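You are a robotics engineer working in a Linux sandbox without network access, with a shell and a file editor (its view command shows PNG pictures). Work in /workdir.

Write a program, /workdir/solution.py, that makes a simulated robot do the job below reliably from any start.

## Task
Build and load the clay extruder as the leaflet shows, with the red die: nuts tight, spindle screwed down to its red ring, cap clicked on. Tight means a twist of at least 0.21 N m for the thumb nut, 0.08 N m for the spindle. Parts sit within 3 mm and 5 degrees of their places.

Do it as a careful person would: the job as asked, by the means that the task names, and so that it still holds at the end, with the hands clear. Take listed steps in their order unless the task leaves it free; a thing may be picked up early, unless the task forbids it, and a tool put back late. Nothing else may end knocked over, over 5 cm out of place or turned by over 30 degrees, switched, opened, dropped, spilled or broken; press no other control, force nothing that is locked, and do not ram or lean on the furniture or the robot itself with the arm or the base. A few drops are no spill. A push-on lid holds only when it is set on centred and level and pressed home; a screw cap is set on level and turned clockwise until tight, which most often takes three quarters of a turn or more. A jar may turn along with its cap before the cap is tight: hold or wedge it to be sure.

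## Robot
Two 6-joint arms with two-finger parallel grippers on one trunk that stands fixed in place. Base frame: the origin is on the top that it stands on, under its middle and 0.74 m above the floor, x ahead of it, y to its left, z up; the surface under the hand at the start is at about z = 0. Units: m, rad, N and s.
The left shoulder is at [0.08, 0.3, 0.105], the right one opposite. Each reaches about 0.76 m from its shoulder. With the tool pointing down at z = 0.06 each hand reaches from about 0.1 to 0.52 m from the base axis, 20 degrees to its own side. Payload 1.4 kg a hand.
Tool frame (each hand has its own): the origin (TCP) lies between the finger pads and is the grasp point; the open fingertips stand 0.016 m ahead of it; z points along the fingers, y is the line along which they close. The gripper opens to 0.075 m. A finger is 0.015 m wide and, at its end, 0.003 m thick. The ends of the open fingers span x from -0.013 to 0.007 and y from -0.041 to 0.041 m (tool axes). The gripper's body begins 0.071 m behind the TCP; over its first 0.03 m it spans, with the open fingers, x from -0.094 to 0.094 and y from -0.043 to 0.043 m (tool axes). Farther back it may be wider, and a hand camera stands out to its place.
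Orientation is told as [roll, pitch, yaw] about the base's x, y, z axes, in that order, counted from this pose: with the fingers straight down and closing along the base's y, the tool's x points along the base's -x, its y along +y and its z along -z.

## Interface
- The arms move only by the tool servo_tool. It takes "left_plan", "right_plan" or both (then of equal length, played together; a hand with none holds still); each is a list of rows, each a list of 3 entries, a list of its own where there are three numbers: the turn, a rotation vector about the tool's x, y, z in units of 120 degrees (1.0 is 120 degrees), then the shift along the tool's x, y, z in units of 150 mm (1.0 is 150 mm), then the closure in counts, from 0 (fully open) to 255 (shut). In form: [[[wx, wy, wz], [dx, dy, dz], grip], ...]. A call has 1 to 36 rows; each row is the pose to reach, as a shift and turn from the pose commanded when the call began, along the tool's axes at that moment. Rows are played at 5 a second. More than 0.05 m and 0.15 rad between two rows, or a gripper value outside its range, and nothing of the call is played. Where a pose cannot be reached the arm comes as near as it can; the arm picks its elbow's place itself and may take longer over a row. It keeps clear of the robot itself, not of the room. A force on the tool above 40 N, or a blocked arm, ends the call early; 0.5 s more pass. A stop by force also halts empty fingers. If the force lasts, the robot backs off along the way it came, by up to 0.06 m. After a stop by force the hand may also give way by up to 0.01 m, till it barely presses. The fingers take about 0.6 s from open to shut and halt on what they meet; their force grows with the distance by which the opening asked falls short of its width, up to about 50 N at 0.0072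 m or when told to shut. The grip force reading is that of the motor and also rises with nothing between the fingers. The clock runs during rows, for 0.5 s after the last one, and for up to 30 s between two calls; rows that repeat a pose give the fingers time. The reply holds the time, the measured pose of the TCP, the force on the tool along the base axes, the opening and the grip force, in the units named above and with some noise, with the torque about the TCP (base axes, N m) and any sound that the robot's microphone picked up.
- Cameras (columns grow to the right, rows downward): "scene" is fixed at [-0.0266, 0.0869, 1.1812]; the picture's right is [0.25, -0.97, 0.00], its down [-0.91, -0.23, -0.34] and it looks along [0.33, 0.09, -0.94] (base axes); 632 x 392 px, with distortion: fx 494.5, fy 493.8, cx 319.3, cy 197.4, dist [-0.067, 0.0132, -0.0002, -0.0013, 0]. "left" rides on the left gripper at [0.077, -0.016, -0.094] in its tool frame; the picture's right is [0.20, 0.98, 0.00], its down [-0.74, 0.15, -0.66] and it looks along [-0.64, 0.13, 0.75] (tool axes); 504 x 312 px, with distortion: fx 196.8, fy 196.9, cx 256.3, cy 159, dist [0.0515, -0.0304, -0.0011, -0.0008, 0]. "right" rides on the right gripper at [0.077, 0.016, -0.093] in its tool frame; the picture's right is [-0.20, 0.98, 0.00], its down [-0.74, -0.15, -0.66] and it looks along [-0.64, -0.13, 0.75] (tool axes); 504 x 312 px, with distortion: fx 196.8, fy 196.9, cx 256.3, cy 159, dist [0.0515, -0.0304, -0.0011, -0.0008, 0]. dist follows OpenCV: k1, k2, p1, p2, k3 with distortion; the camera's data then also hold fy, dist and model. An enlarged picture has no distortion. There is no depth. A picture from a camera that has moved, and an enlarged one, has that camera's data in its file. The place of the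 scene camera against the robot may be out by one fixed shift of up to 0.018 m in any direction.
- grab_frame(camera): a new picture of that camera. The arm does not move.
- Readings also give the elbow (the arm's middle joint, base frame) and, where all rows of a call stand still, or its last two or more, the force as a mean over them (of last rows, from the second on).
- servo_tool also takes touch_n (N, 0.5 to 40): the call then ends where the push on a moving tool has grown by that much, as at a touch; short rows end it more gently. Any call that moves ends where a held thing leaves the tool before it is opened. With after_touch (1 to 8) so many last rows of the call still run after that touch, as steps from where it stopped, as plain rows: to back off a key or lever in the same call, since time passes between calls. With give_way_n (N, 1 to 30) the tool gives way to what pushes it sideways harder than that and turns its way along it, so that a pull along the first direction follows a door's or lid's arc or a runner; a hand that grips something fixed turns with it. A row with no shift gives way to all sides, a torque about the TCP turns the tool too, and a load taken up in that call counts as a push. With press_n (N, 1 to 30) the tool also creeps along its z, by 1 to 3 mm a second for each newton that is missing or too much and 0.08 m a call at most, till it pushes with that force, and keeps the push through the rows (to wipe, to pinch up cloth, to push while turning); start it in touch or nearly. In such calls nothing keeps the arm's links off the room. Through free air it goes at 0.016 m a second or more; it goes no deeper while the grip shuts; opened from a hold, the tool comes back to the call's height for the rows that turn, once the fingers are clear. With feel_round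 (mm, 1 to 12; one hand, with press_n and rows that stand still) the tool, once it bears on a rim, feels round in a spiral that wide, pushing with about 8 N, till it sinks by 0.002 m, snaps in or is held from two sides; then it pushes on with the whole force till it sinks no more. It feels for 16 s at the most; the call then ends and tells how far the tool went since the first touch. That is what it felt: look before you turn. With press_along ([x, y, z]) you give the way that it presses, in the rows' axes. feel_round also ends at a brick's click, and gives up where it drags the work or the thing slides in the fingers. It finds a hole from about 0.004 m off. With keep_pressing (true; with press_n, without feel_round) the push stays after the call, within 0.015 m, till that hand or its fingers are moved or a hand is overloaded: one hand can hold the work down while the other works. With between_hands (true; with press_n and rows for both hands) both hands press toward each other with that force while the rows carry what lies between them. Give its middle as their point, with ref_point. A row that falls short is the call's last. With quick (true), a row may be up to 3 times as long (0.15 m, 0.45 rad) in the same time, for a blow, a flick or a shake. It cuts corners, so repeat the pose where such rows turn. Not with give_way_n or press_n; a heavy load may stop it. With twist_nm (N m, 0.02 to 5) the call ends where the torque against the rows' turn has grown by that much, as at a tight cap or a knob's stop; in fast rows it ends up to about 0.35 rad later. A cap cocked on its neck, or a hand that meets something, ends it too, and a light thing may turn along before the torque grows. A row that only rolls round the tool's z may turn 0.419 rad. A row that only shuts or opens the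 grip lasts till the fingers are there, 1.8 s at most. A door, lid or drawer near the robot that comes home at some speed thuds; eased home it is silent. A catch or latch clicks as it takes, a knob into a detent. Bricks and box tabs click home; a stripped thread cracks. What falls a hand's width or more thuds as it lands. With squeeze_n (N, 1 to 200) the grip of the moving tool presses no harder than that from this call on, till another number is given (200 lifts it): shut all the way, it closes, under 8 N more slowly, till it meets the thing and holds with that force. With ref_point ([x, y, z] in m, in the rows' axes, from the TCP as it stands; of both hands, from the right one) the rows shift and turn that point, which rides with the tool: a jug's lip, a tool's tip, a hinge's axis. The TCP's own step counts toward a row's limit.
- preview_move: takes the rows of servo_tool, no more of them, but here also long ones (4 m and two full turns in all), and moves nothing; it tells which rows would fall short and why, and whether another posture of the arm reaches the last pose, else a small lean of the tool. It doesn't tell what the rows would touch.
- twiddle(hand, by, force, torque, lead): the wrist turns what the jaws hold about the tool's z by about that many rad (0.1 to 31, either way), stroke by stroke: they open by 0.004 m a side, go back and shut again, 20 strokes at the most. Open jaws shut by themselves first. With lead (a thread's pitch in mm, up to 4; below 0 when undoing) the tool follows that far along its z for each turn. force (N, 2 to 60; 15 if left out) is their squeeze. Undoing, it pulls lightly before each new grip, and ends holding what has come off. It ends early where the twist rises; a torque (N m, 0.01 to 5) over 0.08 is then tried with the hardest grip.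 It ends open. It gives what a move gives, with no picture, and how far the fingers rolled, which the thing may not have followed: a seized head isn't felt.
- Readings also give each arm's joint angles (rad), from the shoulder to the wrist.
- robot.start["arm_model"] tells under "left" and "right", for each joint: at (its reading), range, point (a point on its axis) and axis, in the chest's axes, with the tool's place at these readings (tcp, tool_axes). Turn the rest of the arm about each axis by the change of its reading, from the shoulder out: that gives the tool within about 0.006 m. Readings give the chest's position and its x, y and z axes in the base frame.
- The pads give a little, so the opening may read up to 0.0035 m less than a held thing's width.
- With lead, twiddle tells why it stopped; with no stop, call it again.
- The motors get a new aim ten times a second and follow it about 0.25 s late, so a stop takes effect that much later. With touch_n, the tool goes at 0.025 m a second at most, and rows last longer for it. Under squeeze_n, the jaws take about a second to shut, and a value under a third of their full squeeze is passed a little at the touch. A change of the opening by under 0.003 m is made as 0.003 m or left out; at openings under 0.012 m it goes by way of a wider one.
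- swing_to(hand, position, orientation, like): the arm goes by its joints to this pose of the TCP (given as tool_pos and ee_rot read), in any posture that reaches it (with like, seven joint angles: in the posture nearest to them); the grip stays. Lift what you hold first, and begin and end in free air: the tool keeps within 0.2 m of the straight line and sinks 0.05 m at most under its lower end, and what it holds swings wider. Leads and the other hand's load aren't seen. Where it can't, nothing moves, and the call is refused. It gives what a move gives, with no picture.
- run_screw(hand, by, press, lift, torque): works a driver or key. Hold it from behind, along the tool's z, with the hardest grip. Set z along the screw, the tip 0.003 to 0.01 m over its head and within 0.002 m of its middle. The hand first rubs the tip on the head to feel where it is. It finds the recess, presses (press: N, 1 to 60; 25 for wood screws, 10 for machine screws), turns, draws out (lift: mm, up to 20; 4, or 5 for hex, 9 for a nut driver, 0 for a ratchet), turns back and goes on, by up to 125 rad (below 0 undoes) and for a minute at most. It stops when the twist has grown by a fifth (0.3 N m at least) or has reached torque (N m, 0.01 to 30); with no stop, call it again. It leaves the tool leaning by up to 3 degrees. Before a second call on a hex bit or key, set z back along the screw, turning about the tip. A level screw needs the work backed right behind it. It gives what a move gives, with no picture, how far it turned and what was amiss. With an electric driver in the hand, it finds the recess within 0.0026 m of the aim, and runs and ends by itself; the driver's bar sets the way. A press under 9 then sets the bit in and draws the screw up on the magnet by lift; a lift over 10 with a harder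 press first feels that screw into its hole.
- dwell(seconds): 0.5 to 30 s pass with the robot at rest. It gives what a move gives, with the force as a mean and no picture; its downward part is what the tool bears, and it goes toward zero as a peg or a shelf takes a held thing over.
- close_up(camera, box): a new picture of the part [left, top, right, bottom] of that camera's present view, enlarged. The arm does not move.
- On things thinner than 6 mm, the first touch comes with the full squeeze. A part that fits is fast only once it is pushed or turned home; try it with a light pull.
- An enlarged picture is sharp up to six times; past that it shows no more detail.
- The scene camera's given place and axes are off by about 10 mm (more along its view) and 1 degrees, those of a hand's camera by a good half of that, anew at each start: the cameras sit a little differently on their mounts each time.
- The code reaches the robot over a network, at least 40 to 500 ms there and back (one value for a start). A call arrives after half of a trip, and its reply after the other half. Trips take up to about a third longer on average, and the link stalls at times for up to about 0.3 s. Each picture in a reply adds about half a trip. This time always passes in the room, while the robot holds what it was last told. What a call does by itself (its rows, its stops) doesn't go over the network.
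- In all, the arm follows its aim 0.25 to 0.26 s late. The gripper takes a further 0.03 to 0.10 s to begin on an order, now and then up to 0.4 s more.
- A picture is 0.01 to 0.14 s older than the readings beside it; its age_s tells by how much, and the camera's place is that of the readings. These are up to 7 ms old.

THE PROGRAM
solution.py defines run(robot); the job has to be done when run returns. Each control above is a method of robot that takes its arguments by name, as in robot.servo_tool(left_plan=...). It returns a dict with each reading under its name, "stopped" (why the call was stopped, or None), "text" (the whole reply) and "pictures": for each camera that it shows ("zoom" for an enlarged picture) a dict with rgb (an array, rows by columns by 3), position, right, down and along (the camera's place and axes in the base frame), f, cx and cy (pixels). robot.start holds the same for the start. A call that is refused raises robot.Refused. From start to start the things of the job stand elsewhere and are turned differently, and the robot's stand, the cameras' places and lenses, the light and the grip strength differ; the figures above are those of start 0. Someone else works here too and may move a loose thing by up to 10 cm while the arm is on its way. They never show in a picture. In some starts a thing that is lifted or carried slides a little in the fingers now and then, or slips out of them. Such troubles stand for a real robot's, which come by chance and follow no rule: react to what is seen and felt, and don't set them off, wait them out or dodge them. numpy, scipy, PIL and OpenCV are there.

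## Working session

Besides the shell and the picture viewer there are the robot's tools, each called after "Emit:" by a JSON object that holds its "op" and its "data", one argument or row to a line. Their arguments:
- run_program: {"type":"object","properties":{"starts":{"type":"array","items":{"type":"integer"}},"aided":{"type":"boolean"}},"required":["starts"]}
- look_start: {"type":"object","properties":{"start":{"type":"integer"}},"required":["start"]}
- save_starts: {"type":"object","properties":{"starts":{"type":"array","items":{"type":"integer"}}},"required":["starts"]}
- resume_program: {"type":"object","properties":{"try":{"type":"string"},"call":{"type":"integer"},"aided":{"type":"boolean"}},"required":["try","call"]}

Start 0 reads:
time: 0.0
left_tool_pos: [0.3986, 0.3024, 0.1166]
left_ee_rot: [0.012, 0.029, 0.014]
left_wrist_force: [-0.1, 0.2, -0.8]
left_torque: [0.01, 0.0, 0.01]
left_finger_gap: 0.075
left_grip_force: 0.0
left_joint angles: [-0.002, 0.464, 0.0, 1.29, 1.417, 1.583, 0.012]
left_elbow: [0.1982, 0.2999, 0.341]
right_tool_pos: [0.3965, -0.2953, 0.1261]
right_ee_rot: [0.016, 0.03, 0.017]
right_wrist_force: [0.7, 0.0, 0.3]
right_torque: [0.03, 0.01, 0.02]
right_finger_gap: 0.075
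right_grip_force: 0.1
right_joint angles: [0.009, 0.457, 0.0, 1.264, 1.452, 1.557, -0.009]
right_elbow: [0.1959, -0.2991, 0.3421]
chest position: [-0.0001, 0.0, 0.1048]
chest axes: [[1.0, 0.0, 0.0], [0.0, 1.0, 0.0], [0.0, 0.0, 1.0]]
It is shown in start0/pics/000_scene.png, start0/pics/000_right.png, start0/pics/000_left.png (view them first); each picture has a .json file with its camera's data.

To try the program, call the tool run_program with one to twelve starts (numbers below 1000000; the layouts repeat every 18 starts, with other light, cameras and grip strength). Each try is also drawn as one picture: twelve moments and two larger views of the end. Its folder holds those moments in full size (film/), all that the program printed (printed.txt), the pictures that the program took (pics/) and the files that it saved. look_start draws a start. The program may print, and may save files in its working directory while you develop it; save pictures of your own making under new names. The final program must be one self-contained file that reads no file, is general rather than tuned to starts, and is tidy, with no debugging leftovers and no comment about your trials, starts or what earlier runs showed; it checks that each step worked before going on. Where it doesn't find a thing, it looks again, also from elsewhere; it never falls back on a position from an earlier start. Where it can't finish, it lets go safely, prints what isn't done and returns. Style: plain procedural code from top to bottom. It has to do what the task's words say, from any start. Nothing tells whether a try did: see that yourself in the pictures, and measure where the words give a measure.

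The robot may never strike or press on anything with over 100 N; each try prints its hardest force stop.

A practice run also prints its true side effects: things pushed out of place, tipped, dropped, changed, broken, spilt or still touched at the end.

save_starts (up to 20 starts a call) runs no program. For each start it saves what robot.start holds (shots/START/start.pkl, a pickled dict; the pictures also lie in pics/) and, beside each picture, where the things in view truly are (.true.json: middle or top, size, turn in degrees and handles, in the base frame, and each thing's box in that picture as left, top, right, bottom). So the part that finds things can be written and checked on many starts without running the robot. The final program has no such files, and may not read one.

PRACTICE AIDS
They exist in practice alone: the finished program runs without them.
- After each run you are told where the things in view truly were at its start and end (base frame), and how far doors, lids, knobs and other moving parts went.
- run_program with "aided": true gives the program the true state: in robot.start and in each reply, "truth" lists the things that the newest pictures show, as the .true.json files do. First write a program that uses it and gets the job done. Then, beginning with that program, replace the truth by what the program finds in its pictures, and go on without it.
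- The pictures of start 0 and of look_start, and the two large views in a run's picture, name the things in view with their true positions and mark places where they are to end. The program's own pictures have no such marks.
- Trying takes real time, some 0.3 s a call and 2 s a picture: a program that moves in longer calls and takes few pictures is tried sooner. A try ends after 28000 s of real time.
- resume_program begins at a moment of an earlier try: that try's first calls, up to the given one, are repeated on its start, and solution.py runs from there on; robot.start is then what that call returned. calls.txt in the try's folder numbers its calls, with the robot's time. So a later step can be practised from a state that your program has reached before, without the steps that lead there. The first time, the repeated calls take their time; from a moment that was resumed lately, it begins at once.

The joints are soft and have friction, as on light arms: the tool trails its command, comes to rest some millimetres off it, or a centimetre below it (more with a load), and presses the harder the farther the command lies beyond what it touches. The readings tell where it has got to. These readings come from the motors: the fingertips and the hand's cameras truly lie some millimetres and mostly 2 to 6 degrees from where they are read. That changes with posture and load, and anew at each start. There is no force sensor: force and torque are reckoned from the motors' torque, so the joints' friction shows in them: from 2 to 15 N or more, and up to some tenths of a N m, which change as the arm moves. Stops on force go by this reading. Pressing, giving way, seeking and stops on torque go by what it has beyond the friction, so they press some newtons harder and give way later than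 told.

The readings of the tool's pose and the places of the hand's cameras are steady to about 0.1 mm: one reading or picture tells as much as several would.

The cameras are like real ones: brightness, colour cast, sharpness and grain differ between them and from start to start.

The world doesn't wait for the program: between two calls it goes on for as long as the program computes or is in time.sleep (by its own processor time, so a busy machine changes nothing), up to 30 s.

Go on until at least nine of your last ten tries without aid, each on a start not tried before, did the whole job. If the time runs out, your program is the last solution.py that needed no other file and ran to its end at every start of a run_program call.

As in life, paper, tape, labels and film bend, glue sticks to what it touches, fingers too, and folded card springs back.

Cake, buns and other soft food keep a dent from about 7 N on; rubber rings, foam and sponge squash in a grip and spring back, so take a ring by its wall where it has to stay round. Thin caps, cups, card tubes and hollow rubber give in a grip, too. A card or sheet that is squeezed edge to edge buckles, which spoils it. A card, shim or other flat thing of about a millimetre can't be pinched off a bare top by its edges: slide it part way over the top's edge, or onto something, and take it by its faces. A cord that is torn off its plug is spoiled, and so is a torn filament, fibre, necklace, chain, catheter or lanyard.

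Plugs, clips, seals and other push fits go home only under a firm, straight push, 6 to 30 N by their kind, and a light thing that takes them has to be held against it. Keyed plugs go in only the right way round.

```bash
cd /workdir; ls -laR . | head -50; cat start0/pics/*.json; nproc; free -g; python3 -c "import cv2, scipy, numpy, sys; print(cv2.__version__, scipy.__version__, numpy.__version__, sys.version)"
```

```text
.:
total 16
drwxr-xr-x  4 agent agent 4096 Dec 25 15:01 .
drwxr-xr-x 22 root  root  4096 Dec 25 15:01 ..
drwxr-xr-x  2 agent agent 4096 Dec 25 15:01 pics
drwxr-xr-x  3 agent agent 4096 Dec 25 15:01 start0

./pics:
total 8
drwxr-xr-x 2 agent agent 4096 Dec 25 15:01 .
drwxr-xr-x 4 agent agent 4096 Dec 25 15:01 ..

./start0:
total 12
drwxr-xr-x 3 agent agent 4096 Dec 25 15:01 .
drwxr-xr-x 4 agent agent 4096 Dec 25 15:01 ..
drwxr-xr-x 2 agent agent 4096 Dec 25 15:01 pics

./start0/pics:
total 732
drwxr-xr-x 2 agent agent   4096 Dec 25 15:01 .
drwxr-xr-x 3 agent agent   4096 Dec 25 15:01 ..
-rw-r--r-- 1 agent agent    277 Jan  1  1970 000_left.json
-rw-r--r-- 1 agent agent 203898 Jan  1  1970 000_left.png
-rw-r--r-- 1 agent agent    280 Jan  1  1970 000_right.json
-rw-r--r-- 1 agent agent 178704 Jan  1  1970 000_right.png
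-rw-r--r-- 1 agent agent    278 Jan  1  1970 000_scene.json
-rw-r--r-- 1 agent agent 343309 Jan  1  1970 000_scene.png
{"position": [0.3236, 0.2852, 0.2118], "right": [-0.2157, 0.9763, 0.0191], "down": [0.7556, 0.1546, 0.6366], "along": [0.6185, 0.1517, -0.771], "f": 196.8, "cx": 256.3, "cy": 159.0, "fy": 196.9, "dist": [0.0515, -0.0304, -0.0011, -0.0008, 0], "model": "radial", "age_s": 0.124}{"position": [0.3221, -0.2819, 0.2216], "right": [0.1879, 0.9821, 0.0093], "down": [0.7595, -0.1513, 0.6326], "along": [0.6228, -0.1118, -0.7744], "f": 196.8, "cx": 256.3, "cy": 159.0, "fy": 196.9, "dist": [0.0515, -0.0304, -0.0011, -0.0008, 0], "model": "radial", "age_s": 0.125}{"position": [-0.0266, 0.0869, 1.1812], "right": [0.2497, -0.9683, 0.0], "down": [-0.9098, -0.2346, -0.3423], "along": [0.3314, 0.0855, -0.9396], "f": 494.5, "cx": 319.3, "cy": 197.4, "fy": 493.8, "dist": [-0.067, 0.0132, -0.0002, -0.0013, 0], "model": "radial", "age_s": 0.126}2
               total        used        free      shared  buff/cache   available
Mem:               3           0           3           0           0           3
Swap:              0           0           0
4.12.0 1.16.1 2.3.5 3.13.15 (main, Aug  5 2026, 12:25:43) [GCC 15.3.0]
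```

View /workdir/start0/pics/000_scene.png

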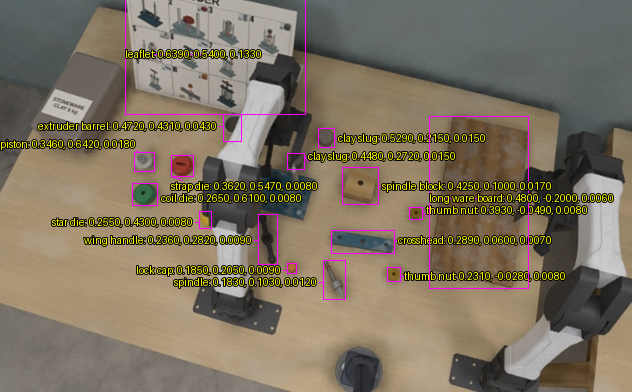

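View /workdir/start0/pics/000_right.png

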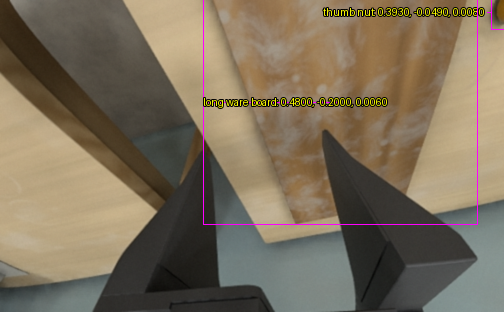

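View /workdir/start0/pics/000_left.png

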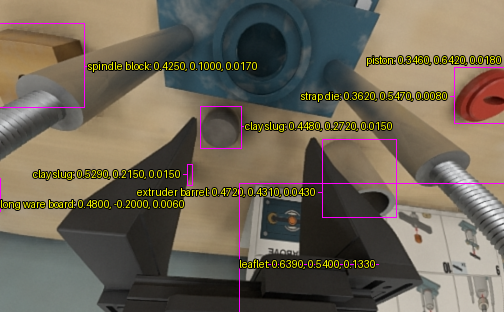

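Emit:
{"op": "save_starts", "data": {
  "starts": [0,1,2,3,4,5,6,7,8,9,10,11,12,13,14,15,16,17]
}}

```text
shots/0: start.pkl, pics/000_scene.true.json, pics/000_right.true.json, pics/000_left.true.json
shots/1: start.pkl, pics/000_scene.true.json, pics/000_right.true.json, pics/000_left.true.json
shots/2: start.pkl, pics/000_scene.true.json, pics/000_right.true.json, pics/000_left.true.json
shots/3: start.pkl, pics/000_scene.true.json, pics/000_right.true.json, pics/000_left.true.json
shots/4: start.pkl, pics/000_scene.true.json, pics/000_right.true.json, pics/000_left.true.json
shots/5: start.pkl, pics/000_scene.true.json, pics/000_right.true.json, pics/000_left.true.json
shots/6: start.pkl, pics/000_scene.true.json, pics/000_right.true.json, pics/000_left.true.json
shots/7: start.pkl, pics/000_scene.true.json, pics/000_right.true.json, pics/000_left.true.json
shots/8: start.pkl, pics/000_scene.true.json, pics/000_right.true.json, pics/000_left.true.json
shots/9: start.pkl, pics/000_scene.true.json, pics/000_right.true.json, pics/000_left.true.json
shots/10: start.pkl, pics/000_scene.true.json, pics/000_right.true.json, pics/000_left.true.json
shots/11: start.pkl, pics/000_scene.true.json, pics/000_right.true.json, pics/000_left.true.json
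shots/12: start.pkl, pics/000_scene.true.json, pics/000_right.true.json, pics/000_left.true.json
shots/13: start.pkl, pics/000_scene.true.json, pics/000_right.true.json, pics/000_left.true.json
shots/14: start.pkl, pics/000_scene.true.json, pics/000_right.true.json, pics/000_left.true.json
shots/15: start.pkl, pics/000_scene.true.json, pics/000_right.true.json, pics/000_left.true.json
shots/16: start.pkl, pics/000_scene.true.json, pics/000_right.true.json, pics/000_left.true.json
shots/17: start.pkl, pics/000_scene.true.json, pics/000_right.true.json, pics/000_left.true.json
```

```bash
cd /workdir; ls -R shots | head -30; cat shots/0/pics/*scene.true.json
```

```text
shots:
0
1
10
11
12
13
14
15
16
17
2
3
4
5
6
7
8
9

shots/0:
pics
start.pkl

shots/0/pics:
000_left.json
000_left.png
000_left.true.json
000_right.json
000_right.png
{"time_s": 0.0, "things": [{"name": "strap die", "centre": [0.362, 0.547, 0.008], "size": [0.056, 0.056, 0.016], "yaw": 95.0, "tilt": 0, "foot_top_z": [0.0, 0.016], "box": [171, 155, 193, 176]}, {"name": "extruder barrel", "centre": [0.472, 0.431, 0.043], "size": [0.057, 0.057, 0.085], "yaw": 148.0, "tilt": 0, "foot_top_z": [0.0, 0.085], "box": [223, 114, 241, 141]}, {"name": "clay slug", "centre": [0.448, 0.272, 0.015], "size": [0.042, 0.042, 0.03], "yaw": 134.0, "tilt": 0, "foot_top_z": [0.0, 0.03], "box": [287, 153, 304, 169]}, {"name": "clay slug", "centre": [0.529, 0.215, 0.015], "size": [0.042, 0.042, 0.03], "yaw": 136.0, "tilt": 0, "foot_top_z": [0.0, 0.03], "box": [318, 128, 334, 147]}, {"name": "piston", "centre": [0.346, 0.642, 0.018], "size": [0.045, 0.045, 0.036], "yaw": 155.0, "tilt": 0, "foot_top_z": [0.0, 0.036], "box": [134, 152, 154, 171]}, {"name": "crosshead", "centre": [0.289, 0.06, 0.007], "size": [0.146, 0.032, 0.014], "yaw":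 -84.0, "tilt": 0, "foot_top_z": [0.0, 0.014], "box": [331, 230, 394, 253]}, {"name": "wing handle", "centre": [0.236, 0.282, 0.009], "size": [0.124, 0.028, 0.018], "yaw": -150.0, "tilt": 0, "foot_top_z": [0.0, 0.018], "box": [258, 214, 277, 264]}, {"name": "thumb nut", "centre": [0.231, -0.028, 0.008], "size": [0.03, 0.03, 0.016], "yaw": 1.0, "tilt": 0, "foot_top_z": [0.0, 0.016], "box": [387, 267, 400, 281]}, {"name": "thumb nut", "centre": [0.393, -0.049, 0.008], "size": [0.03, 0.03, 0.016], "yaw": 118.0, "tilt": 0, "foot_top_z": [0.0, 0.016], "box": [409, 207, 422, 219]}, {"name": "spindle", "centre": [0.183, 0.103, 0.012], "size": [0.028, 0.028, 0.101], "yaw": 115.0, "tilt": 82, "foot_top_z": [-0.013, 0.038], "box": [323, 260, 345, 299]}, {"name": "lock cap", "centre": [0.185, 0.205, 0.009], "size": [0.022, 0.022, 0.017], "yaw": -100.0, "tilt": 0, "foot_top_z": [0.0, 0.017], "box": [287, 263, 296, 273]}, {"name": "long ware board", "centre": [0.48, -0.2, 0.006], "size": [0.2, 0.42, 0.012], "yaw": -88.0, "tilt": 0, "foot_top_z": [0.0, 0.012], "box": [429, 116, 528, 288]}, {"name": "star die", "centre": [0.255, 0.43, 0.008], "size": [0.056, 0.056, 0.016], "yaw": -70.0, "tilt": 0, "foot_top_z": [0.0, 0.016], "box": [199, 211, 211, 228]}, {"name": "spindle block", "centre": [0.425, 0.1, 0.017], "size": [0.07, 0.07, 0.034], "yaw": -90.0, "tilt": 0, "foot_top_z": [0.0, 0.034], "box": [342, 167, 378, 204]}, {"name": "leaflet", "centre": [0.639, 0.54, 0.133], "size": [0.42, 0.193, 0.265], "yaw": -90.0, "tilt": 0, "foot_top_z": [0.0, 0.265], "box": [125, -7, 305, 114]}, {"name": "coil die", "centre": [0.265, 0.61, 0.008], "size": [0.056, 0.056, 0.016], "yaw": -70.0, "tilt": 0, "foot_top_z": [0.0, 0.016], "box": [132, 183, 157, 205]}]}
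```

```bash
cd /workdir; cat > /tmp/l.py <<'E'
import json,pickle,glob
for s in range(18):
    seen={}
    for c in ['scene','left','right']:
        for t in json.load(open(f'shots/{s}/pics/000_{c}.true.json'))['things']:
            seen[(t['name'],tuple(t['centre']))]=t
    print('---',s)
    print('; '.join(f"{k[0]} {k[1][0]:.3f},{k[1][1]:.3f} y{t['yaw']:.0f}"+(f" t{t['tilt']}" if t['tilt'] else '') for k,t in sorted(seen.items())))
d=pickle.load(open('shots/0/start.pkl','rb'))
for k,v in d.items():
    if k!='pictures': print(k,v)
print({k:(v if k!='rgb' else v.shape) for k,v in d['pictures']['left'].items()})
E
python3 /tmp/l.py
python3 - <<'E'
from PIL import Image
W=Image.new('RGB',(632*3,392*3))
for k in range(2):
  for i in range(9):
    W.paste(Image.open(f'/workdir/shots/{k*9+i}/pics/000_scene.png'),(632*(i%3),392*(i//3)))
  W.save(f'/tmp/m{k}.png')
E
```

```text
--- 0
clay slug 0.448,0.272 y134; clay slug 0.529,0.215 y136; coil die 0.265,0.610 y-70; crosshead 0.289,0.060 y-84; extruder barrel 0.472,0.431 y148; leaflet 0.639,0.540 y-90; lock cap 0.185,0.205 y-100; long ware board 0.480,-0.200 y-88; piston 0.346,0.642 y155; spindle 0.183,0.103 y115 t82; spindle block 0.425,0.100 y-90; star die 0.255,0.430 y-70; strap die 0.362,0.547 y95; thumb nut 0.231,-0.028 y1; thumb nut 0.393,-0.049 y118; wing handle 0.236,0.282 y-150
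--- 1
bagged clay 0.450,0.350 y-94; clay slug 0.453,0.118 y112; clay slug 0.479,-0.200 y-93; coil die 0.265,0.110 y-70; crosshead 0.387,-0.485 y170; extruder barrel 0.453,-0.112 y117; leaflet 0.633,0.012 y-85; lock cap 0.229,-0.334 y166; piston 0.330,0.013 y-92; spindle 0.242,-0.404 y-26 t82; spindle block 0.425,-0.400 y-90; star die 0.255,-0.070 y-70; strap die 0.431,0.033 y131; thumb nut 0.133,-0.207 y108; thumb nut 0.212,-0.513 y-87; wing handle 0.240,-0.205 y-71
--- 2
bagged clay 0.450,0.850 y-94; clay slug 0.421,0.540 y60; clay slug 0.481,0.197 y161; coil die 0.265,0.610 y-70; crosshead 0.200,0.082 y-30; extruder barrel 0.462,0.355 y-130; lock cap 0.349,-0.047 y28; long ware board 0.480,-0.200 y-88; piston 0.390,0.443 y134; spindle 0.470,0.032 y49 t82; spindle block 0.425,0.100 y-90; star die 0.255,0.430 y-70; strap die 0.124,0.472 y78; thumb nut 0.401,-0.053 y-60; thumb nut 0.498,0.135 y173; wing handle 0.195,0.252 y11
--- 3
bagged clay 0.450,0.250 y-94; clay slug 0.469,-0.053 y-175; clay slug 0.524,-0.369 y-121; coil die 0.265,0.010 y-70; crosshead 0.288,-0.479 y-99; extruder barrel 0.366,0.051 y20; leaflet 0.623,-0.065 y-87; lock cap 0.465,-0.385 y-67; piston 0.439,-0.165 y-132; spindle 0.302,-0.621 y11 t82; spindle block 0.425,-0.500 y-90; star die 0.255,-0.170 y-70; strap die 0.174,-0.071 y154; thumb nut 0.134,-0.458 y-165; thumb nut 0.216,-0.382 y-29; wing handle 0.290,-0.313 y88
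--- 4
bagged clay 0.450,0.250 y-94; clay slug 0.162,-0.352 y-101; clay slug 0.405,-0.128 y-31; coil die 0.265,0.010 y-70; crosshead 0.348,-0.428 y5; extruder barrel 0.482,-0.252 y-43; leaflet 0.657,-0.069 y-90; lock cap 0.307,-0.642 y177; piston 0.502,-0.063 y-19; spindle 0.189,-0.573 y-101 t82; spindle block 0.425,-0.500 y-90; star die 0.255,-0.170 y-70; thumb nut 0.190,-0.662 y81; thumb nut 0.498,-0.440 y127; wing handle 0.185,-0.464 y-23
--- 5
bagged clay 0.450,0.350 y-94; clay slug 0.216,-0.383 y149; clay slug 0.449,-0.070 y12; coil die 0.265,0.110 y-70; crosshead 0.502,-0.189 y-87; extruder barrel 0.380,0.045 y-58; leaflet 0.661,0.037 y-88; lock cap 0.495,-0.407 y143; piston 0.382,0.135 y58; spindle 0.181,-0.491 y157 t82; spindle block 0.425,-0.400 y-90; star die 0.255,-0.070 y-70; strap die 0.084,-0.083 y104; thumb nut 0.141,-0.152 y94; thumb nut 0.229,-0.234 y-102; wing handle 0.302,-0.311 y111
--- 6
bagged clay 0.450,0.850 y-94; clay slug 0.394,0.632 y-59; clay slug 0.488,0.572 y80; coil die 0.265,0.610 y-70; crosshead 0.104,0.117 y132; extruder barrel 0.491,0.329 y177; lock cap 0.173,0.217 y27; long ware board 0.480,-0.200 y-88; piston 0.433,0.501 y-159; spindle 0.502,0.058 y-73 t82; spindle block 0.425,0.100 y-90; star die 0.255,0.430 y-70; strap die 0.099,0.466 y156; thumb nut 0.282,0.038 y-96; thumb nut 0.468,0.189 y-18; wing handle 0.217,0.324 y25
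--- 7
clay slug 0.362,0.603 y-4; clay slug 0.473,0.282 y-59; coil die 0.265,0.610 y-70; crosshead 0.158,0.078 y-6; extruder barrel 0.149,0.429 y46; leaflet 0.636,0.525 y-89; lock cap 0.274,0.073 y115; long ware board 0.480,-0.200 y-88; piston 0.463,0.561 y74; spindle 0.524,0.174 y5 t82; spindle block 0.425,0.100 y-90; star die 0.255,0.430 y-70; strap die 0.232,0.298 y-24; thumb nut 0.311,0.169 y78; thumb nut 0.464,0.361 y102; wing handle 0.207,0.179 y-36
--- 8
bagged clay 0.450,0.800 y-94; clay slug 0.293,0.481 y83; clay slug 0.437,0.286 y17; coil die 0.265,0.560 y-70; crosshead 0.506,0.175 y50; extruder barrel 0.493,0.566 y-167; lock cap 0.213,0.149 y-32; long ware board 0.480,-0.250 y-88; piston 0.438,0.392 y-81; spindle 0.408,0.131 y-73 t82; spindle block 0.425,0.050 y-90; star die 0.255,0.380 y-70; strap die 0.366,0.607 y-117; thumb nut 0.277,-0.058 y-113; thumb nut 0.508,0.281 y-8; wing handle 0.204,0.230 y149
--- 9
bagged clay 0.450,0.350 y-94; clay slug 0.387,-0.328 y-174; clay slug 0.483,-0.123 y48; coil die 0.265,0.110 y-70; crosshead 0.243,-0.415 y-177; extruder barrel 0.460,-0.029 y-121; leaflet 0.649,0.008 y-88; lock cap 0.462,-0.245 y155; long ware board 0.480,-0.700 y-88; piston 0.492,0.104 y69; spindle 0.535,-0.468 y82 t82; spindle block 0.425,-0.400 y-90; strap die 0.128,-0.181 y-101; thumb nut 0.194,-0.527 y-15; thumb nut 0.306,-0.519 y103; wing handle 0.250,-0.334 y-173
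--- 10
bagged clay 0.450,0.350 y-94; clay slug 0.489,-0.065 y-128; clay slug 0.508,-0.246 y98; coil die 0.265,0.110 y-70; crosshead 0.170,-0.511 y109; extruder barrel 0.166,-0.130 y178; leaflet 0.652,0.021 y-93; lock cap 0.278,-0.522 y124; piston 0.351,0.129 y11; spindle 0.234,-0.353 y-60 t82; spindle block 0.425,-0.400 y-90; star die 0.255,-0.070 y-70; strap die 0.427,0.037 y-159; thumb nut 0.328,-0.388 y-54; thumb nut 0.349,-0.545 y-34; wing handle 0.197,-0.241 y7
--- 11
clay slug 0.144,0.447 y-115; clay slug 0.358,0.188 y-84; coil die 0.265,0.610 y-70; crosshead 0.525,0.215 y-164; extruder barrel 0.451,0.451 y35; leaflet 0.634,0.529 y-97; lock cap 0.415,0.169 y-12; long ware board 0.480,-0.200 y-88; piston 0.446,0.344 y48; spindle 0.090,0.077 y126 t82; spindle block 0.425,0.100 y-90; star die 0.255,0.430 y-70; strap die 0.397,0.634 y106; thumb nut 0.239,0.126 y-156; thumb nut 0.338,0.125 y-62; wing handle 0.268,0.262 y-116
--- 12
bagged clay 0.450,0.350 y-94; clay slug 0.147,-0.166 y-173; clay slug 0.378,0.034 y-164; coil die 0.265,0.110 y-70; crosshead 0.319,-0.527 y155; extruder barrel 0.484,-0.222 y3; leaflet 0.656,-0.023 y-92; lock cap 0.222,-0.430 y137; long ware board 0.480,-0.700 y-88; piston 0.458,0.120 y149; spindle 0.201,-0.301 y-112 t82; spindle block 0.425,-0.400 y-90; strap die 0.483,-0.017 y48; thumb nut 0.171,-0.427 y63; thumb nut 0.316,-0.358 y152; wing handle 0.175,0.039 y176
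--- 13
clay slug 0.380,0.538 y82; clay slug 0.480,0.632 y43; coil die 0.265,0.610 y-70; crosshead 0.255,0.127 y-85; extruder barrel 0.394,0.666 y-133; leaflet 0.652,0.512 y-89; lock cap 0.168,0.175 y130; long ware board 0.480,-0.200 y-88; piston 0.456,0.398 y176; spindle 0.188,0.282 y177 t82; spindle block 0.425,0.100 y-90; star die 0.255,0.430 y-70; strap die 0.241,0.348 y-4; thumb nut 0.178,0.063 y-169; thumb nut 0.333,0.139 y141; wing handle 0.118,0.480 y-70
--- 14
bagged clay 0.450,0.850 y-94; clay slug 0.167,0.400 y68; clay slug 0.442,0.433 y99; coil die 0.265,0.610 y-70; crosshead 0.520,0.183 y68; extruder barrel 0.448,0.677 y93; lock cap 0.202,0.089 y-104; long ware board 0.480,-0.200 y-88; piston 0.380,0.533 y-66; spindle 0.308,0.067 y-148 t82; spindle block 0.425,0.100 y-90; star die 0.255,0.430 y-70; strap die 0.107,0.486 y138; thumb nut 0.348,0.145 y101; thumb nut 0.389,-0.023 y-86; wing handle 0.199,0.187 y-178
--- 15
bagged clay 0.450,0.350 y-94; clay slug 0.130,0.008 y66; clay slug 0.148,-0.104 y0; coil die 0.265,0.110 y-70; crosshead 0.520,-0.318 y167; extruder barrel 0.376,0.085 y176; leaflet 0.652,0.024 y-93; lock cap 0.205,-0.407 y-134; long ware board 0.480,-0.700 y-88; piston 0.480,-0.135 y-110; spindle 0.280,-0.458 y111 t82; spindle block 0.425,-0.400 y-90; strap die 0.363,-0.001 y-88; thumb nut 0.268,0.005 y-78; thumb nut 0.513,-0.231 y-116; wing handle 0.216,-0.223 y107
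--- 16
bagged clay 0.450,0.250 y-94; clay slug 0.332,-0.458 y-102; clay slug 0.408,0.035 y102; coil die 0.265,0.010 y-70; crosshead 0.292,-0.571 y22; extruder barrel 0.461,-0.154 y165; lock cap 0.476,-0.290 y135; long ware board 0.480,-0.800 y-88; piston 0.133,-0.186 y85; spindle 0.176,-0.473 y-167 t82; spindle block 0.425,-0.500 y-90; star die 0.255,-0.170 y-70; strap die 0.353,-0.037 y9; thumb nut 0.495,-0.413 y63; thumb nut 0.597,-0.413 y-58; wing handle 0.209,-0.339 y-149
--- 17
bagged clay 0.450,0.850 y-94; clay slug 0.359,0.462 y-89; clay slug 0.434,0.475 y-86; coil die 0.265,0.610 y-70; crosshead 0.248,0.038 y41; extruder barrel 0.504,0.220 y-106; lock cap 0.380,0.001 y115; long ware board 0.480,-0.200 y-88; piston 0.445,0.547 y-118; spindle 0.452,0.300 y-177 t90; spindle block 0.425,0.100 y-90; star die 0.255,0.430 y-70; strap die 0.134,0.418 y-53; thumb nut 0.151,0.226 y-152; thumb nut 0.438,0.010 y-85; wing handle 0.257,0.213 y58
stopped None
text time: 0.0
left_tool_pos: [0.3986, 0.3024, 0.1166]
left_ee_rot: [0.012, 0.029, 0.014]
left_wrist_force: [-0.1, 0.2, -0.8]
left_torque: [0.01, 0.0, 0.01]
left_finger_gap: 0.075
left_grip_force: 0.0
left_joint angles: [-0.002, 0.464, 0.0, 1.29, 1.417, 1.583, 0.012]
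left_elbow: [0.1982, 0.2999, 0.341]
right_tool_pos: [0.3965, -0.2953, 0.1261]
right_ee_rot: [0.016, 0.03, 0.017]
right_wrist_force: [0.7, 0.0, 0.3]
right_torque: [0.03, 0.01, 0.02]
right_finger_gap: 0.075
right_grip_force: 0.1
right_joint angles: [0.009, 0.457, 0.0, 1.264, 1.452, 1.557, -0.009]
right_elbow: [0.1959, -0.2991, 0.3421]
chest position: [-0.0001, 0.0, 0.1048]
chest axes: [[1.0, 0.0, 0.0], [0.0, 1.0, 0.0], [0.0, 0.0, 1.0]]
time 0.0
left_tool_pos [0.3986, 0.3024, 0.1166]
left_ee_rot [0.012, 0.029, 0.014]
left_wrist_force [-0.1, 0.2, -0.8]
left_torque [0.01, 0.0, 0.01]
left_finger_gap 0.075
left_grip_force 0.0
left_joint angles [-0.002, 0.464, 0.0, 1.29, 1.417, 1.583, 0.012]
left_elbow [0.1982, 0.2999, 0.341]
right_tool_pos [0.3965, -0.2953, 0.1261]
right_ee_rot [0.016, 0.03, 0.017]
right_wrist_force [0.7, 0.0, 0.3]
right_torque [0.03, 0.01, 0.02]
right_finger_gap 0.075
right_grip_force 0.1
right_joint angles [0.009, 0.457, 0.0, 1.264, 1.452, 1.557, -0.009]
right_elbow [0.1959, -0.2991, 0.3421]
chest position [-0.0001, 0.0, 0.1048]
chest axes [[1.0, 0.0, 0.0], [0.0, 1.0, 0.0], [0.0, 0.0, 1.0]]
arm_model {'left': {'at': [-0.00209, 0.46373, 0.0, 1.2905, 1.41808, 1.58301, 0.01257], 'range': [[-2.58309, 3.01942], [-1.53589, 2.05949], [0.0, 0.0], [0.03491, 3.05433], [-1.53589, 1.53589], [0.03491, 3.10669], [-2.05949, 2.05949]], 'point': [[0.06, 0.3, -0.0409], [0.08, 0.3, 0.0], [0.08, 0.3, 0.0], [0.1981, 0.3003, 0.2362], [0.4499, 0.3008, 0.2505], [0.4871, 0.3009, 0.1753], [0.4466, 0.3012, 0.1412]], 'axis': [[0.0, 0.0, -1.0], [-0.0021, 1.0, 0.0], [0.0, 0.0, 0.0], [-0.0021, 1.0, 0.0], [-0.0021, 1.0, 0.0], [0.9995, 0.0021, -0.0307], [0.0307, -0.0122, 0.9995]], 'slides': [False, False, False, False, False, False, False], 'tcp': [0.3986, 0.3022, 0.0116], 'tool_axes': [[-0.9994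, -0.0146, 0.0305], [-0.0142, 0.9998, 0.0126], [-0.0307, 0.0122, -0.9995]]}, 'right': {'at': [0.00803, 0.45658, 0.0, 1.26309, 1.45142, 1.55596, -0.00873], 'range': [[-2.58309, 3.01942], [-1.53589, 2.05949], [0.0, 0.0], [0.03491, 3.05433], [-1.53589, 1.53589], [0.03491, 3.10669], [-2.05949, 2.05949]], 'point': [[0.06, -0.3, -0.0409], [0.08, -0.2998, 0.0], [0.08, -0.2998, 0.0], [0.1964, -0.2989, 0.237], [0.4476, -0.2969, 0.26], [0.4849, -0.2966, 0.1848], [0.4444, -0.2964, 0.1507]], 'axis': [[0.0, 0.0, 1.0], [-0.008, 1.0, 0.0], [0.0, 0.0, 0.0], [-0.008, 1.0, 0.0], [-0.008, 1.0, 0.0], [-0.9995, -0.008, 0.0296], [-0.0297, 0.0145, -0.9995]], 'slides': [False, False, False, False, False, False, False], 'tcp': [0.3965, -0.2952, 0.0211], 'tool_axes': [[-0.9994, -0.0167, 0.0295], [-0.0162, 0.9998, 0.015], [-0.0297, 0.0145, -0.9995]]}}
{'position': array([0.3236, 0.2852, 0.2118]), 'right': array([-0.2157,  0.9763,  0.0191]), 'down': array([0.7556, 0.1546, 0.6366]), 'along': array([ 0.6185,  0.1517, -0.771 ]), 'f': 196.8, 'cx': 256.3, 'cy': 159.0, 'fy': 196.9, 'dist': array([ 0.0515, -0.0304, -0.0011, -0.0008,  0.    ]), 'model': 'radial', 'age_s': 0.124, 'rgb': (312, 504, 3)}
```

View /tmp/m0.png

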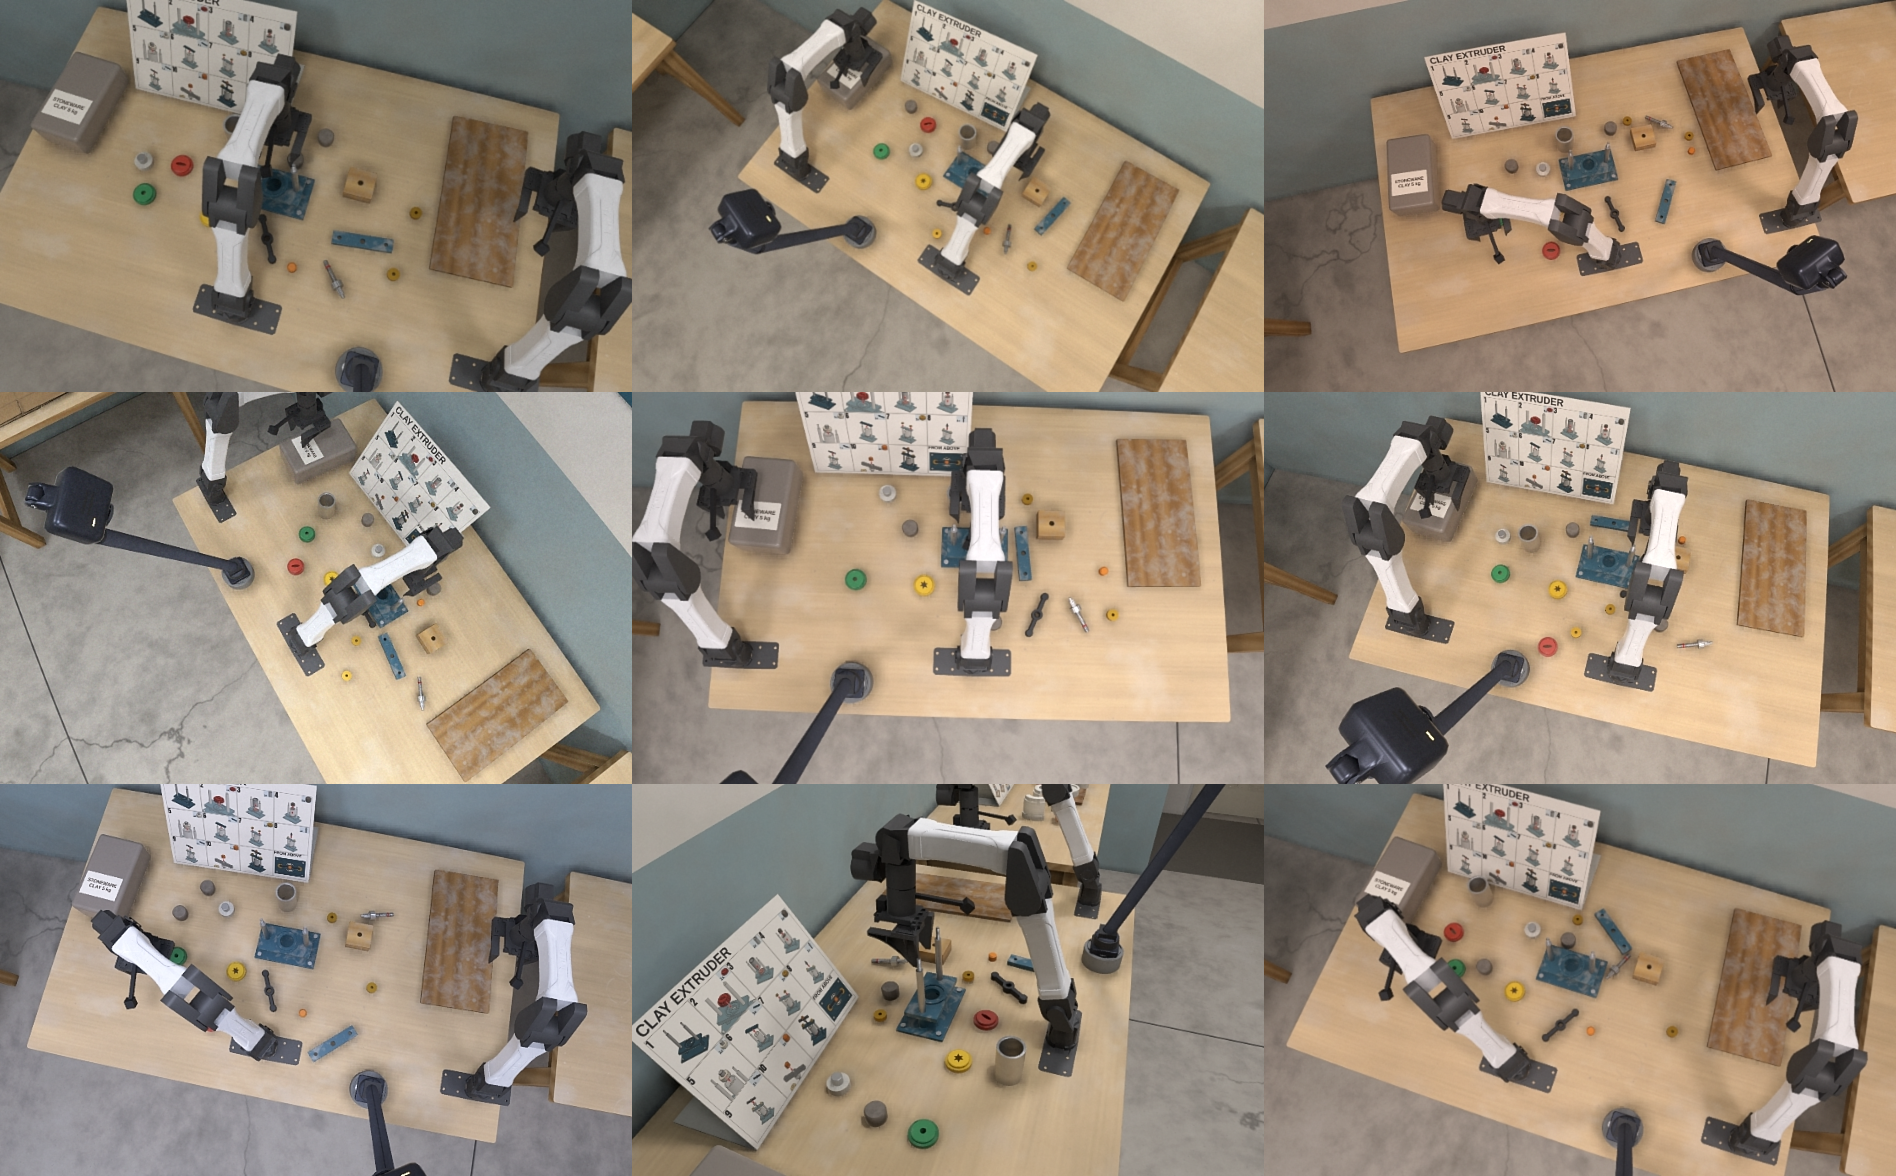

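View /tmp/m1.png

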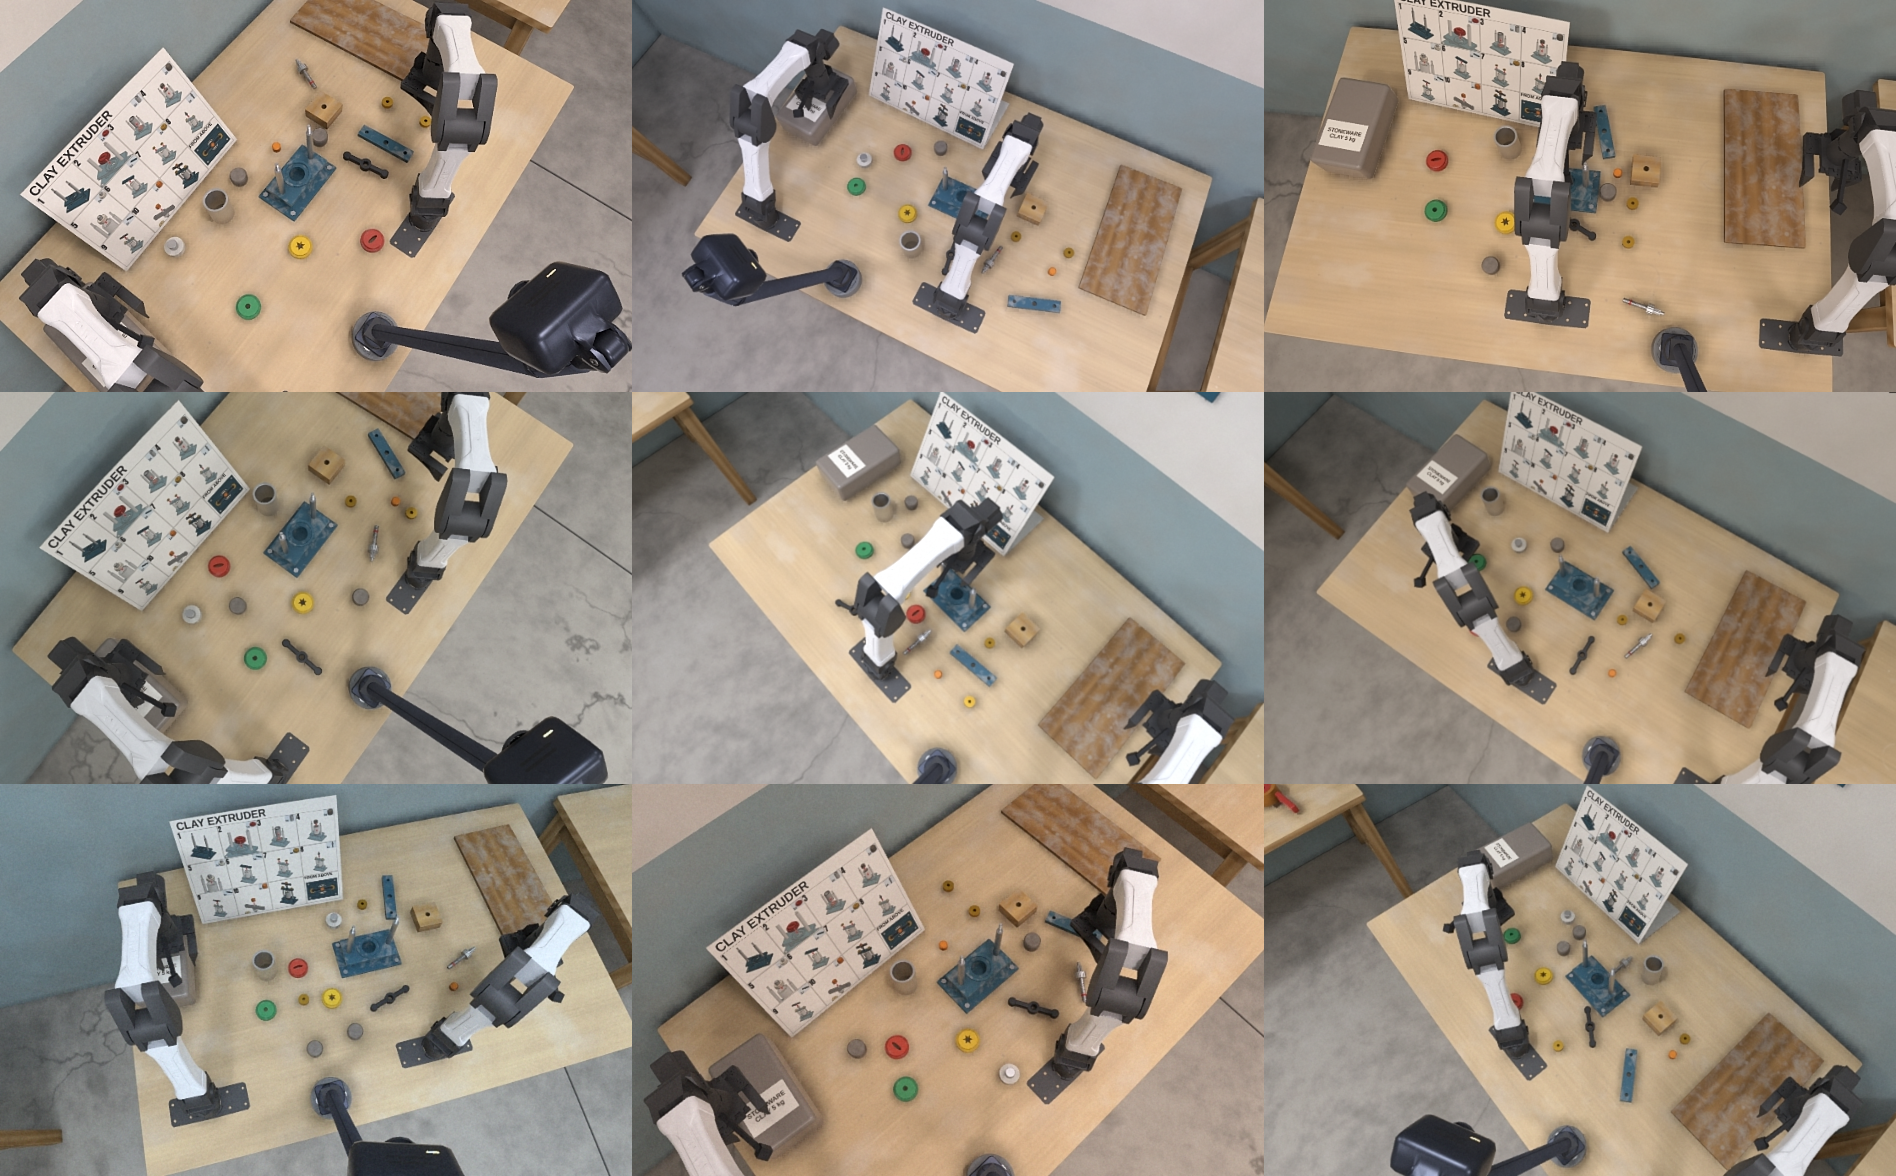

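```bash
cd /workdir; cat > solution.py <<'E'
from PIL import Image
import numpy as np
def run(robot):
    boxes = {'a':[0,110,120,230],'b':[110,110,230,230],'c':[0,200,120,320],'d':[80,230,200,360], 'e':[0,105,235,370], 'st':[240,130,350,260], 'p':[330,160,450,260],'q':[180,260,400,380]}
    for k,b in boxes.items():
        r=robot.close_up(camera='scene', box=b)
        z=r['pictures']['zoom']
        print(k, z['rgb'].shape, {a:v for a,v in z.items() if a!='rgb'})
    print(r['text'])
    print(r.keys())
E
```

```text
(no output)
```

Emit:
{"op": "run_program", "data": {
  "starts": [7]
}}

```text
start 7: the program ran to its end; ended at 6 s after 8 calls; force stops 0; side effects: none; picture: runs/002_start7/film.png
truly, at the start (base frame, m): strap die middle [0.232, 0.298, 0.008], turned -24.0 degrees; extruder barrel middle [0.149, 0.429, 0.043], turned 46.0 degrees; clay slug middle [0.473, 0.282, 0.015], turned -59.0 degrees; clay slug middle [0.362, 0.603, 0.015], turned -4.0 degrees; piston middle [0.463, 0.561, 0.018], turned 74.0 degrees; crosshead middle [0.158, 0.078, 0.007], turned -6.0 degrees; wing handle middle [0.207, 0.179, 0.009], turned -36.0 degrees; thumb nut middle [0.464, 0.361, 0.008], turned 102.0 degrees; thumb nut middle [0.311, 0.169, 0.008], turned 78.0 degrees; spindle middle [0.524, 0.174, 0.013], turned 5.0 degrees; lock cap middle [0.274, 0.073, 0.009], turned 115.0 degrees; long ware board middle [0.48, -0.2, 0.006], turned -88.0 degrees; star die middle [0.255, 0.43, 0.008], turned -70.0 degrees; spindle block middle [0.425, 0.1, 0.017], turned -90.0 degrees; leaflet middle [0.636, 0.525, 0.133], turned -89.0 degrees; coil die middle [0.265, 0.61, 0.008], turned -70.0 degrees
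truly, at the end (base frame, m): strap die middle [0.232, 0.298, 0.008], turned -24.0 degrees; extruder barrel middle [0.149, 0.429, 0.043], turned 46.0 degrees; clay slug middle [0.473, 0.282, 0.015], turned -59.0 degrees; clay slug middle [0.362, 0.603, 0.015], turned -4.0 degrees; piston middle [0.463, 0.561, 0.018], turned 74.0 degrees; crosshead middle [0.158, 0.078, 0.007], turned -6.0 degrees; wing handle middle [0.207, 0.179, 0.009], turned -36.0 degrees; thumb nut middle [0.464, 0.361, 0.008], turned 102.0 degrees; thumb nut middle [0.311, 0.169, 0.008], turned 78.0 degrees; spindle middle [0.524, 0.174, 0.013], turned 5.0 degrees; lock cap middle [0.274, 0.073, 0.009], turned 115.0 degrees; long ware board middle [0.48, -0.2, 0.006], turned -88.0 degrees; star die middle [0.255, 0.43, 0.008], turned -70.0 degrees; spindle block middle [0.425, 0.1, 0.017], turned -90.0 degrees; leaflet middle [0.636, 0.525, 0.133], turned -89.0 degrees; coil die middle [0.265, 0.61, 0.008], turned -70.0 degrees
a (389, 632, 3) {'position': array([0.0941, 1.0101, 0.7697]), 'right': array([-0.949 , -0.3154,  0.    ]), 'down': array([-0.2061,  0.6202, -0.7569]), 'along': array([ 0.2387, -0.7182, -0.6536]), 'f': 1466.0, 'cx': 1056.1, 'cy': 283.4, 'age_s': 0.101}
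b (389, 632, 3) {'position': array([0.0941, 1.0101, 0.7697]), 'right': array([-0.949 , -0.3154,  0.    ]), 'down': array([-0.2061,  0.6202, -0.7569]), 'along': array([ 0.2387, -0.7182, -0.6536]), 'f': 1490.5, 'cx': 798.0, 'cy': 283.6, 'age_s': 0.121}
c (389, 632, 3) {'position': array([0.0941, 1.0101, 0.7697]), 'right': array([-0.949 , -0.3154,  0.    ]), 'down': array([-0.2061,  0.6202, -0.7569]), 'along': array([ 0.2387, -0.7182, -0.6536]), 'f': 1461.0, 'cx': 1052.5, 'cy': -8.3, 'age_s': 0.098}
d (389, 632, 3) {'position': array([0.0941, 1.0101, 0.7697]), 'right': array([-0.949 , -0.3154,  0.    ]), 'down': array([-0.2061,  0.6202, -0.7569]), 'along': array([ 0.2387, -0.7182, -0.6536]), 'f': 1354.7, 'cx': 845.4, 'cy': -95.2, 'age_s': 0.118}
e (389, 632, 3) {'position': array([0.0941, 1.0101, 0.7697]), 'right': array([-0.949 , -0.3154,  0.    ]), 'down': array([-0.2061,  0.6202, -0.7569]), 'along': array([ 0.2387, -0.7182, -0.6536]), 'f': 660.8, 'cx': 476.0, 'cy': 135.0, 'age_s': 0.102}
st (389, 632, 3) {'position': array([0.0941, 1.0101, 0.7697]), 'right': array([-0.949 , -0.3154,  0.    ]), 'down': array([-0.2061,  0.6202, -0.7569]), 'along': array([ 0.2387, -0.7182, -0.6536]), 'f': 1390.8, 'cx': 388.5, 'cy': 201.8, 'age_s': 0.095}
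p (389, 632, 3) {'position': array([0.0941, 1.0101, 0.7697]), 'right': array([-0.949 , -0.3154,  0.    ]), 'down': array([-0.2061,  0.6202, -0.7569]), 'along': array([ 0.2387, -0.7182, -0.6536]), 'f': 1801.7, 'cx': 40.9, 'cy': 145.5, 'age_s': 0.112}
q (389, 632, 3) {'position': array([0.0941, 1.0101, 0.7697]), 'right': array([-0.949 , -0.3154,  0.    ]), 'down': array([-0.2061,  0.6202, -0.7569]), 'along': array([ 0.2387, -0.7182, -0.6536]), 'f': 1320.3, 'cx': 400.1, 'cy': -157.2, 'age_s': 0.116}
2.83 times; it has an f, cx and cy of its own
dict_keys(['stopped', 'text', '2.83 times; it has an f, cx and cy of its own', 'pictures'])
```

```bash
cd /workdir; ls -R runs/002_start7; cat runs/002_start7/calls.txt; python3 - <<'E'
from PIL import Image
import glob
f=sorted(glob.glob('/workdir/runs/002_start7/pics/*zoom*.png'))
W=Image.new('RGB',(632*3,392*3))
for i,p in enumerate(f):
    W.paste(Image.open(p),(632*(i%3),392*(i//3)))
W.save(f'/tmp/m.png')
E
```

```text
runs/002_start7:
calls.txt
film
film.png
pics
printed.txt
solution.py

runs/002_start7/film:
00_0s.png
01_0s.png
02_0s.png
03_5s.png
04_5s.png
05_5s.png
06_5s.png
07_5s.png
08_5s.png
09_6s.png
10_6s.png
11_6s.png

runs/002_start7/pics:
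000_left.json
000_left.png
000_right.json
000_right.png
000_scene.json
000_scene.png
001_zoom.json
001_zoom.png
002_zoom.json
002_zoom.png
003_zoom.json
003_zoom.png
004_zoom.json
004_zoom.png
005_zoom.json
005_zoom.png
006_zoom.json
006_zoom.png
007_zoom.json
007_zoom.png
008_zoom.json
008_zoom.png
1 0.3 s close_up
2 1.0 s close_up
3 1.8 s close_up
4 2.5 s close_up
5 3.2 s close_up
6 3.8 s close_up
7 4.5 s close_up
8 5.3 s close_up
```

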